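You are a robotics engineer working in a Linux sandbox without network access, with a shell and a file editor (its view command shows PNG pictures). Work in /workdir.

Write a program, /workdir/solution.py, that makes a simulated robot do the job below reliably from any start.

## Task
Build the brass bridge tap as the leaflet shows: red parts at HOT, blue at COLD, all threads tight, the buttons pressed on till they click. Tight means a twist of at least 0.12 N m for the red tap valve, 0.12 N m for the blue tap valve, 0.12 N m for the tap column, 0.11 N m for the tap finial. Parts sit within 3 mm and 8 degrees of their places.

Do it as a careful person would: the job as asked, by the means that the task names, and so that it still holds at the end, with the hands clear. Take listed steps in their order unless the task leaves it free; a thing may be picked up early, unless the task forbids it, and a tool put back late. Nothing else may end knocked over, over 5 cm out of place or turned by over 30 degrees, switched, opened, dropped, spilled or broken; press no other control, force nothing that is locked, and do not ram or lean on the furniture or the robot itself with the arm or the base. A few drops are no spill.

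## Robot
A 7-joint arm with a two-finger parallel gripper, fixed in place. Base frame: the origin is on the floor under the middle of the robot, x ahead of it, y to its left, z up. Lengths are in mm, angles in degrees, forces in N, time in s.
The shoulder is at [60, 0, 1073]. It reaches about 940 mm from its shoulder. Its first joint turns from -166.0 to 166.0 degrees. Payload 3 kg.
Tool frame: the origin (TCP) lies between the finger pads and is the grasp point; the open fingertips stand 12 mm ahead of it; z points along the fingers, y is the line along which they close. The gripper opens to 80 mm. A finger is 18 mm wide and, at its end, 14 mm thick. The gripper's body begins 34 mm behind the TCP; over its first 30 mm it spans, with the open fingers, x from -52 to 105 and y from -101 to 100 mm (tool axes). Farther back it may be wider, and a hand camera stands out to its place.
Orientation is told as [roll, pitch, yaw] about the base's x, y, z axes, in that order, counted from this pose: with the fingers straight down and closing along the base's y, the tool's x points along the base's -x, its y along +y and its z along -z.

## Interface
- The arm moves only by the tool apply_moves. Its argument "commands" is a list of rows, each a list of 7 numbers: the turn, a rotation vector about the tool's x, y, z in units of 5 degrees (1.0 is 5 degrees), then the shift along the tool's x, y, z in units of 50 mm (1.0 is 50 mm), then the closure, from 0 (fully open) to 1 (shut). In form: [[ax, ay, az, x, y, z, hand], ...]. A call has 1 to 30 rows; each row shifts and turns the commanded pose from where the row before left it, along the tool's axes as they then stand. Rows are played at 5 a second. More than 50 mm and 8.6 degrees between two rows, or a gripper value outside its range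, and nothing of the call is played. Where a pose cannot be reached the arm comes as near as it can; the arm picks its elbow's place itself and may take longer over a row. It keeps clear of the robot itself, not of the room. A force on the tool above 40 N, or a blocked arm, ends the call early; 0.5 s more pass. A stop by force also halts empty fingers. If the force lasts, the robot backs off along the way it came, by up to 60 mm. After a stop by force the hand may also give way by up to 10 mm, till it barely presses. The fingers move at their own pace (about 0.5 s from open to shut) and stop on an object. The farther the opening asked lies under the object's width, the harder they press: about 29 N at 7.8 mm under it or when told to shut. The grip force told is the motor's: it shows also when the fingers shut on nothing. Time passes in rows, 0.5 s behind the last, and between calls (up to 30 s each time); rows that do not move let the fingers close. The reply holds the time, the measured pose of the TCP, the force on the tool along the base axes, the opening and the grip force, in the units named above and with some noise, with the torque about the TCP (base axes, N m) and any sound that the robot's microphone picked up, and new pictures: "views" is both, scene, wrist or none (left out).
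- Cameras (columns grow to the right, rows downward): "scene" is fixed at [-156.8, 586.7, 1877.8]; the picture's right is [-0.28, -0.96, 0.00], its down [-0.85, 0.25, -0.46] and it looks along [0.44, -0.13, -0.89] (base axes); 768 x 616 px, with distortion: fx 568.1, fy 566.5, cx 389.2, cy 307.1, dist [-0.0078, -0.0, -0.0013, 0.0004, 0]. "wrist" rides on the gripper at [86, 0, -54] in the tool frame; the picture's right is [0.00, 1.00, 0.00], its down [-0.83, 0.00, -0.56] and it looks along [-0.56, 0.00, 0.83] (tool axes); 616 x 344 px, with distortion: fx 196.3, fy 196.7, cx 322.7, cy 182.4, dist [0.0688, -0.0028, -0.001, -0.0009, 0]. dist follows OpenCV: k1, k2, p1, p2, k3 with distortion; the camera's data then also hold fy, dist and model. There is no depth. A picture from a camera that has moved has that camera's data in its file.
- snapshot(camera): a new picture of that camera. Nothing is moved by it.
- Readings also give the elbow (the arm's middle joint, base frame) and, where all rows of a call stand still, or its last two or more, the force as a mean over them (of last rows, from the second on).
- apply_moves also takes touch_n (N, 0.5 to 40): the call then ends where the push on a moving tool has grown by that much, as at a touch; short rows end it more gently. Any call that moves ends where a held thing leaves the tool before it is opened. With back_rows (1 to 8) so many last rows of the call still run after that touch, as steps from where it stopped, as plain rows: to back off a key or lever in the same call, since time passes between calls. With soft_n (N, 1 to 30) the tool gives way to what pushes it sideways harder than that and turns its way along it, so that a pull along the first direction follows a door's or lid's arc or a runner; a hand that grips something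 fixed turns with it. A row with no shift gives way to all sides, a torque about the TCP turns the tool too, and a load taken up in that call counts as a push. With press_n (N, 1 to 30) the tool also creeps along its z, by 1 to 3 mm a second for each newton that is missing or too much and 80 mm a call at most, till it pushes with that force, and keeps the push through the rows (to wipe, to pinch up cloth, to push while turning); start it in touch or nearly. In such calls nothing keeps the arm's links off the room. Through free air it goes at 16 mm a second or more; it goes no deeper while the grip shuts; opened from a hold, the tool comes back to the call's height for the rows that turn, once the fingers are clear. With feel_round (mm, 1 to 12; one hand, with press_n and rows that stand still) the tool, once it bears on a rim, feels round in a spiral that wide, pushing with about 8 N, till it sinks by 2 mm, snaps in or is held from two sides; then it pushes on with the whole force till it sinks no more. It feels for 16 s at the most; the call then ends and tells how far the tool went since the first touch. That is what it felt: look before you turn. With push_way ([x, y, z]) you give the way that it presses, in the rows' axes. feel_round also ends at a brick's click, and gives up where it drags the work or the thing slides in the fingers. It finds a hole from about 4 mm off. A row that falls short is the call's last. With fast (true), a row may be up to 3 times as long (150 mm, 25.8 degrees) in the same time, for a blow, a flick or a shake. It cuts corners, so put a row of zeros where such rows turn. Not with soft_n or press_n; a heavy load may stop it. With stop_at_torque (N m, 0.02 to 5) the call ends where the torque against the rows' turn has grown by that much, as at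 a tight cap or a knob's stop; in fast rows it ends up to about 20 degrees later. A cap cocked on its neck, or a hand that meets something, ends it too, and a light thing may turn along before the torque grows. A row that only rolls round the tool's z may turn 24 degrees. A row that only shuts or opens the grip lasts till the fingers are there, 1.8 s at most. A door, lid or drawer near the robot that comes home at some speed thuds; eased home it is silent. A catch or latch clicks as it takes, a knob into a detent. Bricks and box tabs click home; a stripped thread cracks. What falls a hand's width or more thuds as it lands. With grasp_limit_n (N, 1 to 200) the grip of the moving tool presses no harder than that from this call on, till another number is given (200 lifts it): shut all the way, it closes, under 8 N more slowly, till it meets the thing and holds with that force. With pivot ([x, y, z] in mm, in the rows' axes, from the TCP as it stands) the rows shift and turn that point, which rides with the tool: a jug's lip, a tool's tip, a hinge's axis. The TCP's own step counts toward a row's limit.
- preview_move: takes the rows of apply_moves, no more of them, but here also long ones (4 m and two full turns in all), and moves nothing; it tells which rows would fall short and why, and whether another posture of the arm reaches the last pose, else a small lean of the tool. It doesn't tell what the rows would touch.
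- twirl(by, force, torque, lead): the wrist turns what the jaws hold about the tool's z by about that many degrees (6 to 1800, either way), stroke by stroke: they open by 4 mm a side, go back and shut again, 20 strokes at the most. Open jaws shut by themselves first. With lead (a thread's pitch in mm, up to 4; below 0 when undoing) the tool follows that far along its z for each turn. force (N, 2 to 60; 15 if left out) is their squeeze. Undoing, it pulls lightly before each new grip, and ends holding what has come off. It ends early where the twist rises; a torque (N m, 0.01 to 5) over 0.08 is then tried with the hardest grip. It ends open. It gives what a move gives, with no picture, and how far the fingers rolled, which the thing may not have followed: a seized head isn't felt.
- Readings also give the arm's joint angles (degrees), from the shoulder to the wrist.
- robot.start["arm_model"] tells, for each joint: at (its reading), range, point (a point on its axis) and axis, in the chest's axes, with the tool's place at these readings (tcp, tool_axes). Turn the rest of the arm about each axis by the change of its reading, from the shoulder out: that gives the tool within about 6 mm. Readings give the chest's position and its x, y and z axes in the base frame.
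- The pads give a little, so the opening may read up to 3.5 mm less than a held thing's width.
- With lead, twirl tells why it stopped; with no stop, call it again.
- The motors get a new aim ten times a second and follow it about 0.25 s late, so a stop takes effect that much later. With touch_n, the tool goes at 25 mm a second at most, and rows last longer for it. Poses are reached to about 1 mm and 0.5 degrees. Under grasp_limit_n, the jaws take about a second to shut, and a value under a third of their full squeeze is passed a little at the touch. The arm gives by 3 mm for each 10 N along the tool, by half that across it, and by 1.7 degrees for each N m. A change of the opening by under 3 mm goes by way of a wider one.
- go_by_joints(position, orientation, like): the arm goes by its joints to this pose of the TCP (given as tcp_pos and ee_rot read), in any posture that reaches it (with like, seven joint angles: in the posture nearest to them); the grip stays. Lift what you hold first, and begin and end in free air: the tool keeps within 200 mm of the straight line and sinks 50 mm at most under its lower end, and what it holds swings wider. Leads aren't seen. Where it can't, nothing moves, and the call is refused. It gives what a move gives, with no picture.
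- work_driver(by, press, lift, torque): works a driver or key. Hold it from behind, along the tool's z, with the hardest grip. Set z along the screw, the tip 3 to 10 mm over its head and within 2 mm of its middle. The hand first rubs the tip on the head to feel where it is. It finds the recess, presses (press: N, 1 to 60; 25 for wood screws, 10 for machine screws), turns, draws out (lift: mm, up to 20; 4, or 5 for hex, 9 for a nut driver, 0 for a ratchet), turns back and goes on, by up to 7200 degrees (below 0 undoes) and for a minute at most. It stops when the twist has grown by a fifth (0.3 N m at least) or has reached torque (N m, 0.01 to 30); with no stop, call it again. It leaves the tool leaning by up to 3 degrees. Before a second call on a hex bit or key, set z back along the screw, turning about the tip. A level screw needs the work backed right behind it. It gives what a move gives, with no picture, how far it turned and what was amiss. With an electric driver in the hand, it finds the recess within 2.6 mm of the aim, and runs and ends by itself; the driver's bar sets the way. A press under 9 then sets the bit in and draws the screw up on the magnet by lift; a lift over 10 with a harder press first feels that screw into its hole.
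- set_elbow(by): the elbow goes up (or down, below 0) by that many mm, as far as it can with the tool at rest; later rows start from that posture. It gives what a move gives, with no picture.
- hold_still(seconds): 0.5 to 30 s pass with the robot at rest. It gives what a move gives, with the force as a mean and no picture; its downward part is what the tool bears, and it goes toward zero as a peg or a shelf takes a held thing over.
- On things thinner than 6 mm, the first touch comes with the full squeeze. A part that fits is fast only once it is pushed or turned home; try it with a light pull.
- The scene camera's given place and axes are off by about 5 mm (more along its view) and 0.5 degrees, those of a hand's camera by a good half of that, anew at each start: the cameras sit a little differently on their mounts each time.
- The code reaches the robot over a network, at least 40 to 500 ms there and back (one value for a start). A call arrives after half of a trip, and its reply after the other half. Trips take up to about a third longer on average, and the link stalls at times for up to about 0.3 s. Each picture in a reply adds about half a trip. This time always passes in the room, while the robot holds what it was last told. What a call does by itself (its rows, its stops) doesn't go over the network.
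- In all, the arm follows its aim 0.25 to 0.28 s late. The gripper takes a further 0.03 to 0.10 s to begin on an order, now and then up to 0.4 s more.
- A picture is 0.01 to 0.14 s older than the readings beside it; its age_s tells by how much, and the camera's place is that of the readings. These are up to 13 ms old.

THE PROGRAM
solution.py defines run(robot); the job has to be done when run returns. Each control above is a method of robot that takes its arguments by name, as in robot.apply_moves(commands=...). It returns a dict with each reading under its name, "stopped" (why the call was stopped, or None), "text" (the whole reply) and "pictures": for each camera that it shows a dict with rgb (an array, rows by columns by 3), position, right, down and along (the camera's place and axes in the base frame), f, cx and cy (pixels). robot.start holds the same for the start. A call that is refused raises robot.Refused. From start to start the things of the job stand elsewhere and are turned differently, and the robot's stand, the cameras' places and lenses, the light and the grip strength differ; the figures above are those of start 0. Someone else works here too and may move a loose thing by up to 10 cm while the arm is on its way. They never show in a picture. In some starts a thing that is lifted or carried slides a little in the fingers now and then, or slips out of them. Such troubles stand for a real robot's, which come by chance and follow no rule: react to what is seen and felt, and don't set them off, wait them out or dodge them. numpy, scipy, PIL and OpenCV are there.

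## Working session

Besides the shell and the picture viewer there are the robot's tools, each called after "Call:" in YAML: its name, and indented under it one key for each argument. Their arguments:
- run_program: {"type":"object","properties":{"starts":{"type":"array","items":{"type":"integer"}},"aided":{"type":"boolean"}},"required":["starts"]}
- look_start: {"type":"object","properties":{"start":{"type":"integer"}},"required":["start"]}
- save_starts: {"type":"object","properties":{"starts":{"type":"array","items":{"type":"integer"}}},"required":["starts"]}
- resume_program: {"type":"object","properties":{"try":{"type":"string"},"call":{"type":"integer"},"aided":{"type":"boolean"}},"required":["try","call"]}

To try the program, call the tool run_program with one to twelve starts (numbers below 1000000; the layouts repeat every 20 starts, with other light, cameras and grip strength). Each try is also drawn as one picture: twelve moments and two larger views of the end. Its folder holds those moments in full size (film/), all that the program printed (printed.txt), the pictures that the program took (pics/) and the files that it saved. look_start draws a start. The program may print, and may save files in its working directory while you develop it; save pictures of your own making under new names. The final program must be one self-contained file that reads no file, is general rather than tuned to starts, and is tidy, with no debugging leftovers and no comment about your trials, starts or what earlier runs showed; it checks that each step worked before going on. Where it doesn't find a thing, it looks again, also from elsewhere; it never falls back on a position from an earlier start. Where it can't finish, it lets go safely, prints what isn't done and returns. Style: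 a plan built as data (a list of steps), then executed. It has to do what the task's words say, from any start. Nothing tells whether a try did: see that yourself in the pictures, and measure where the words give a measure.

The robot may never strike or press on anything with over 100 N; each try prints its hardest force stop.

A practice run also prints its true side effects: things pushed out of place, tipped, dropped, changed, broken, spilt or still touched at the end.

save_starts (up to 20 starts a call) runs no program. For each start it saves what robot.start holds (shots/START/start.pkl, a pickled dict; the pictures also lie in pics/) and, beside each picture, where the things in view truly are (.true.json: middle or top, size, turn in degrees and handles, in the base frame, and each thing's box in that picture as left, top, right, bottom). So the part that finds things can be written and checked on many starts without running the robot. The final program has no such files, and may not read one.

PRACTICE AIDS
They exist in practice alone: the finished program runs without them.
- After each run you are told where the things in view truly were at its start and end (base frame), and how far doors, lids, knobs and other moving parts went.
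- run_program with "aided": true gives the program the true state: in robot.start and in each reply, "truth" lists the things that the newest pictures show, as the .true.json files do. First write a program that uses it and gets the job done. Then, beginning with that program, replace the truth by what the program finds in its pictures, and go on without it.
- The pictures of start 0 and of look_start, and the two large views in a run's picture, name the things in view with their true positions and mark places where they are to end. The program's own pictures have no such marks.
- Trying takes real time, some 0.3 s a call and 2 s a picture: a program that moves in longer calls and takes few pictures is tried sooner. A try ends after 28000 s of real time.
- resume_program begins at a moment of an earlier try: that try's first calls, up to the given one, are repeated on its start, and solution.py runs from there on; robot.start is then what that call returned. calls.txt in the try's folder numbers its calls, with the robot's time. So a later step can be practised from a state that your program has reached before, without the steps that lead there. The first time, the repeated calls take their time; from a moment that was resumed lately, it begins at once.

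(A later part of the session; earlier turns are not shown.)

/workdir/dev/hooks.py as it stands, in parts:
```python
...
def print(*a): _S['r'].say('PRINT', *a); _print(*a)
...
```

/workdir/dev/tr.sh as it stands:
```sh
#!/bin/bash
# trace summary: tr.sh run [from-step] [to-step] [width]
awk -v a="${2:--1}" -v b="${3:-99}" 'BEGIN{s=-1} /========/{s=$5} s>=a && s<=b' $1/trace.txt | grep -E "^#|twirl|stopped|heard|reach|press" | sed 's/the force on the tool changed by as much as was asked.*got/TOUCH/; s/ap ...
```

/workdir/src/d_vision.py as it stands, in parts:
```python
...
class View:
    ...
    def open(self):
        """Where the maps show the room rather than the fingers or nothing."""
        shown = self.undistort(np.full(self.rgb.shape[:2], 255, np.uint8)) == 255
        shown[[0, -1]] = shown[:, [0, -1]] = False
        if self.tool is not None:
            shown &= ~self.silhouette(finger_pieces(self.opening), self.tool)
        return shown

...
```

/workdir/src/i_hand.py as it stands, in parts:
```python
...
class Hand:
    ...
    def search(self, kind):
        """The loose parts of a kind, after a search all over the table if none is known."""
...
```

```bash
cd /workdir && bash dev/tr.sh runs/022_start60 12 12 200 | grep -v "track_tap True" | head -90
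```

```text
# > carry_out ======== 12 spout at the middle post t=1158.9 cpu=166
# < inspect spout c=[308.,488.4,928.8] tilt=11 m=0.62 err=[-0.,-0.6,-0.2] truetilt=10 cpu=3.8
# > pick spout cost=0.0 open=29 lean=11
# < pick held p=[69.9,0.,37.] tilt=[0.,0.,0.] w=15.3
# < measure_held held p=[70.2,-0.,36.2] tilt=[-0.,-0.1,0.] cpu=1.6
359 n=27 touch=5 t=1193.6 p=[473.6,527.5,1139.8] F=[-0.5,-1.7,-0.7] T=[-0.03,0.05,0.05] w=15.3 g=22.1 stopped in row 9: TOUCH
360 n=10 press=5 feel_=3 push_=[-0.007, 0.002, 1.0] t=1200.1 p=[471.9,520.9,1117.1] F=[0.7,-0.3,0.7] T=[-0.01,0.03,-0.04] w=15.3 g=22.2  the tool went since the first touch: [-1.6, -6.6, -22.8] stoppe
# < lower False foot=184.1
# < measure_held held p=[74.3,0.,25.9] tilt=[0.,8.5,0.] cpu=1.7
# < measure_held held p=[73.4,0.,26.4] tilt=[0.,7.9,0.] cpu=1.4
371 n=27 touch=5 t=1216.0 p=[472.9,532.6,1151.0] F=[0.4,0.3,-1.2] T=[-0.06,0.01,-0.02] w=15.4 g=22.3 stopped in row 4: TOUCH
372 n=10 press=5 feel_=3 push_=[0.134, -0.0, 0.991] t=1225.6 p=[470.7,523.4,1111.6] F=[-1.2,-0.8,0.1] T=[0.09,-0.04,0.01] w=15.3 g=22.0  the tool went since the first touch: [-2.2, -8.7, -38.5]
# < lower False foot=181.7
# < measure_held held p=[77.6,0.,6.9] tilt=[0.,18.5,0.] cpu=1.5
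# < track_tap False p=[496.3,597.5,904.] yaw=-28.98
# > find_tap 
# < track_tap False p=[496.3,597.5,904.] yaw=-28.98
# < track_tap False p=[612.3,573.5,904.] yaw=-150.00
# < track_tap False p=[496.3,597.5,904.] yaw=-28.98
# < track_tap False p=[488.3,581.5,904.] yaw=-25.00
# PRINT spout at the middle post: the tap body is not to be seen
# > put_down 
# < measure_held held p=[77.6,-0.,-0.4] tilt=[0.,26.9,0.] cpu=1.5
387 n=9 touch=2.5 t=1257.8 p=[640.0,256.7,943.6] F=[0.5,-0.5,-2.2] T=[0.06,0.01,0.0] w=15.3 g=22.4 stopped in row 9: TOUCH
# < put_down spout c=[639.8,255.8,943.1] tilt=10 m=0.50 err=[-1.2,-2.2,2.1] truetilt=10 cpu=3.3
# < gauge spout at the middle post None views=2 cpu=1.7
# > look_about [463.1,537.5,1093.1]
# < look_about [] cpu=1.5
# < inspect spout c=[641.5,256.7,941.] tilt=11 m=0.64 err=[0.5,-1.3,0.] truetilt=10 cpu=4.5
# > pick spout cost=0.0 open=29 lean=11
# < pick held p=[69.7,0.,37.7] tilt=[0.,0.,0.] w=15.5
# < measure_held held p=[68.5,-0.,37.9] tilt=[-0.,-0.2,0.] cpu=1.5
412 n=28 touch=5 t=1307.7 p=[472.9,528.0,1110.1] F=[-0.4,-0.3,-1.8] T=[-0.03,0.01,-0.01] w=15.5 g=22.0 stopped in row 21: TOUCH
413 n=10 press=5 feel_=3 push_=[-0.002, 0.005, 1.0] t=1327.1 p=[474.4,526.0,1094.0] F=[-2.0,-7.2,3.9] T=[0.01,0.02,0.01] w=15.5 g=22.0  the tool went since the first touch: [1.2, -1.9, -2.2]
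# < lower True foot=153.0
# < gauge spout at the middle post dz=2.6 yaw=-11.9 tilt=0 views=1
# > unwind [4.9, 37.7, 69.4, 75.8, -34.7, 88.5, -183.0]
# < unwind [51.8, -17.6, 1.7, 112.2, 0.4, 85.5, -45.4]
# < gauge spout at the middle post dz=-0.6 yaw=-11.6 tilt=0 views=2 cpu=1.7
# > retake spout at the middle post
429 n=4 touch=5 t=1367.2 p=[490.4,523.9,1095.2] F=[0.4,1.3,0.5] T=[-0.03,-0.02,-0.01] w=15.1 g=21.9 stopped in row 4: TOUCH
# < lower True foot=153.8
# < gauge spout at the middle post dz=0.3 yaw=0.5 tilt=0 views=1
# > carry_out ======== 12 spout at the middle post t=1810.5 cpu=217
# < gauge spout at the middle post dz=10.3 yaw=17.8 tilt=0 views=2 cpu=1.4
# > retake spout at the middle post
510 n=8 touch=5 t=1829.8 p=[463.9,531.2,1107.2] F=[1.3,-0.5,0.1] T=[-0.03,0.08,-0.02] w=15.4 g=21.9 stopped in row 3: TOUCH
511 n=10 press=5 feel_=3 push_=[-0.0, -0.0, 1.0] t=1834.2 p=[463.8,530.7,1106.7] F=[0.9,3.2,1.4] T=[0.01,-0.03,-0.01] w=15.4 g=21.7  the tool went since the first touch: [0.0, -0.4, -0.3] stopped in r
# < lower True foot=165.8
# < gauge spout at the middle post dz=0.6 yaw=-0.1 tilt=0 views=1
# < gauge handle at HOT dz=-0.7 yaw=-2.7 tilt=0 views=2
# < gauge handle at COLD dz=-0.6 yaw=0.8 tilt=0 views=2
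# < gauge red button at HOT dz=-0.5 yaw=0.0 tilt=0 views=2
# < gauge blue button at COLD dz=0.1 yaw=0.0 tilt=0 views=2
# < gauge spout at the middle post dz=-0.4 yaw=0.4 tilt=0 views=2 cpu=1.2
# < gauge finial at the middle post dz=0.1 yaw=0.0 tilt=0 views=2
# PRINT The tap is built.
# end cpu 227.670865197 MB 349
```

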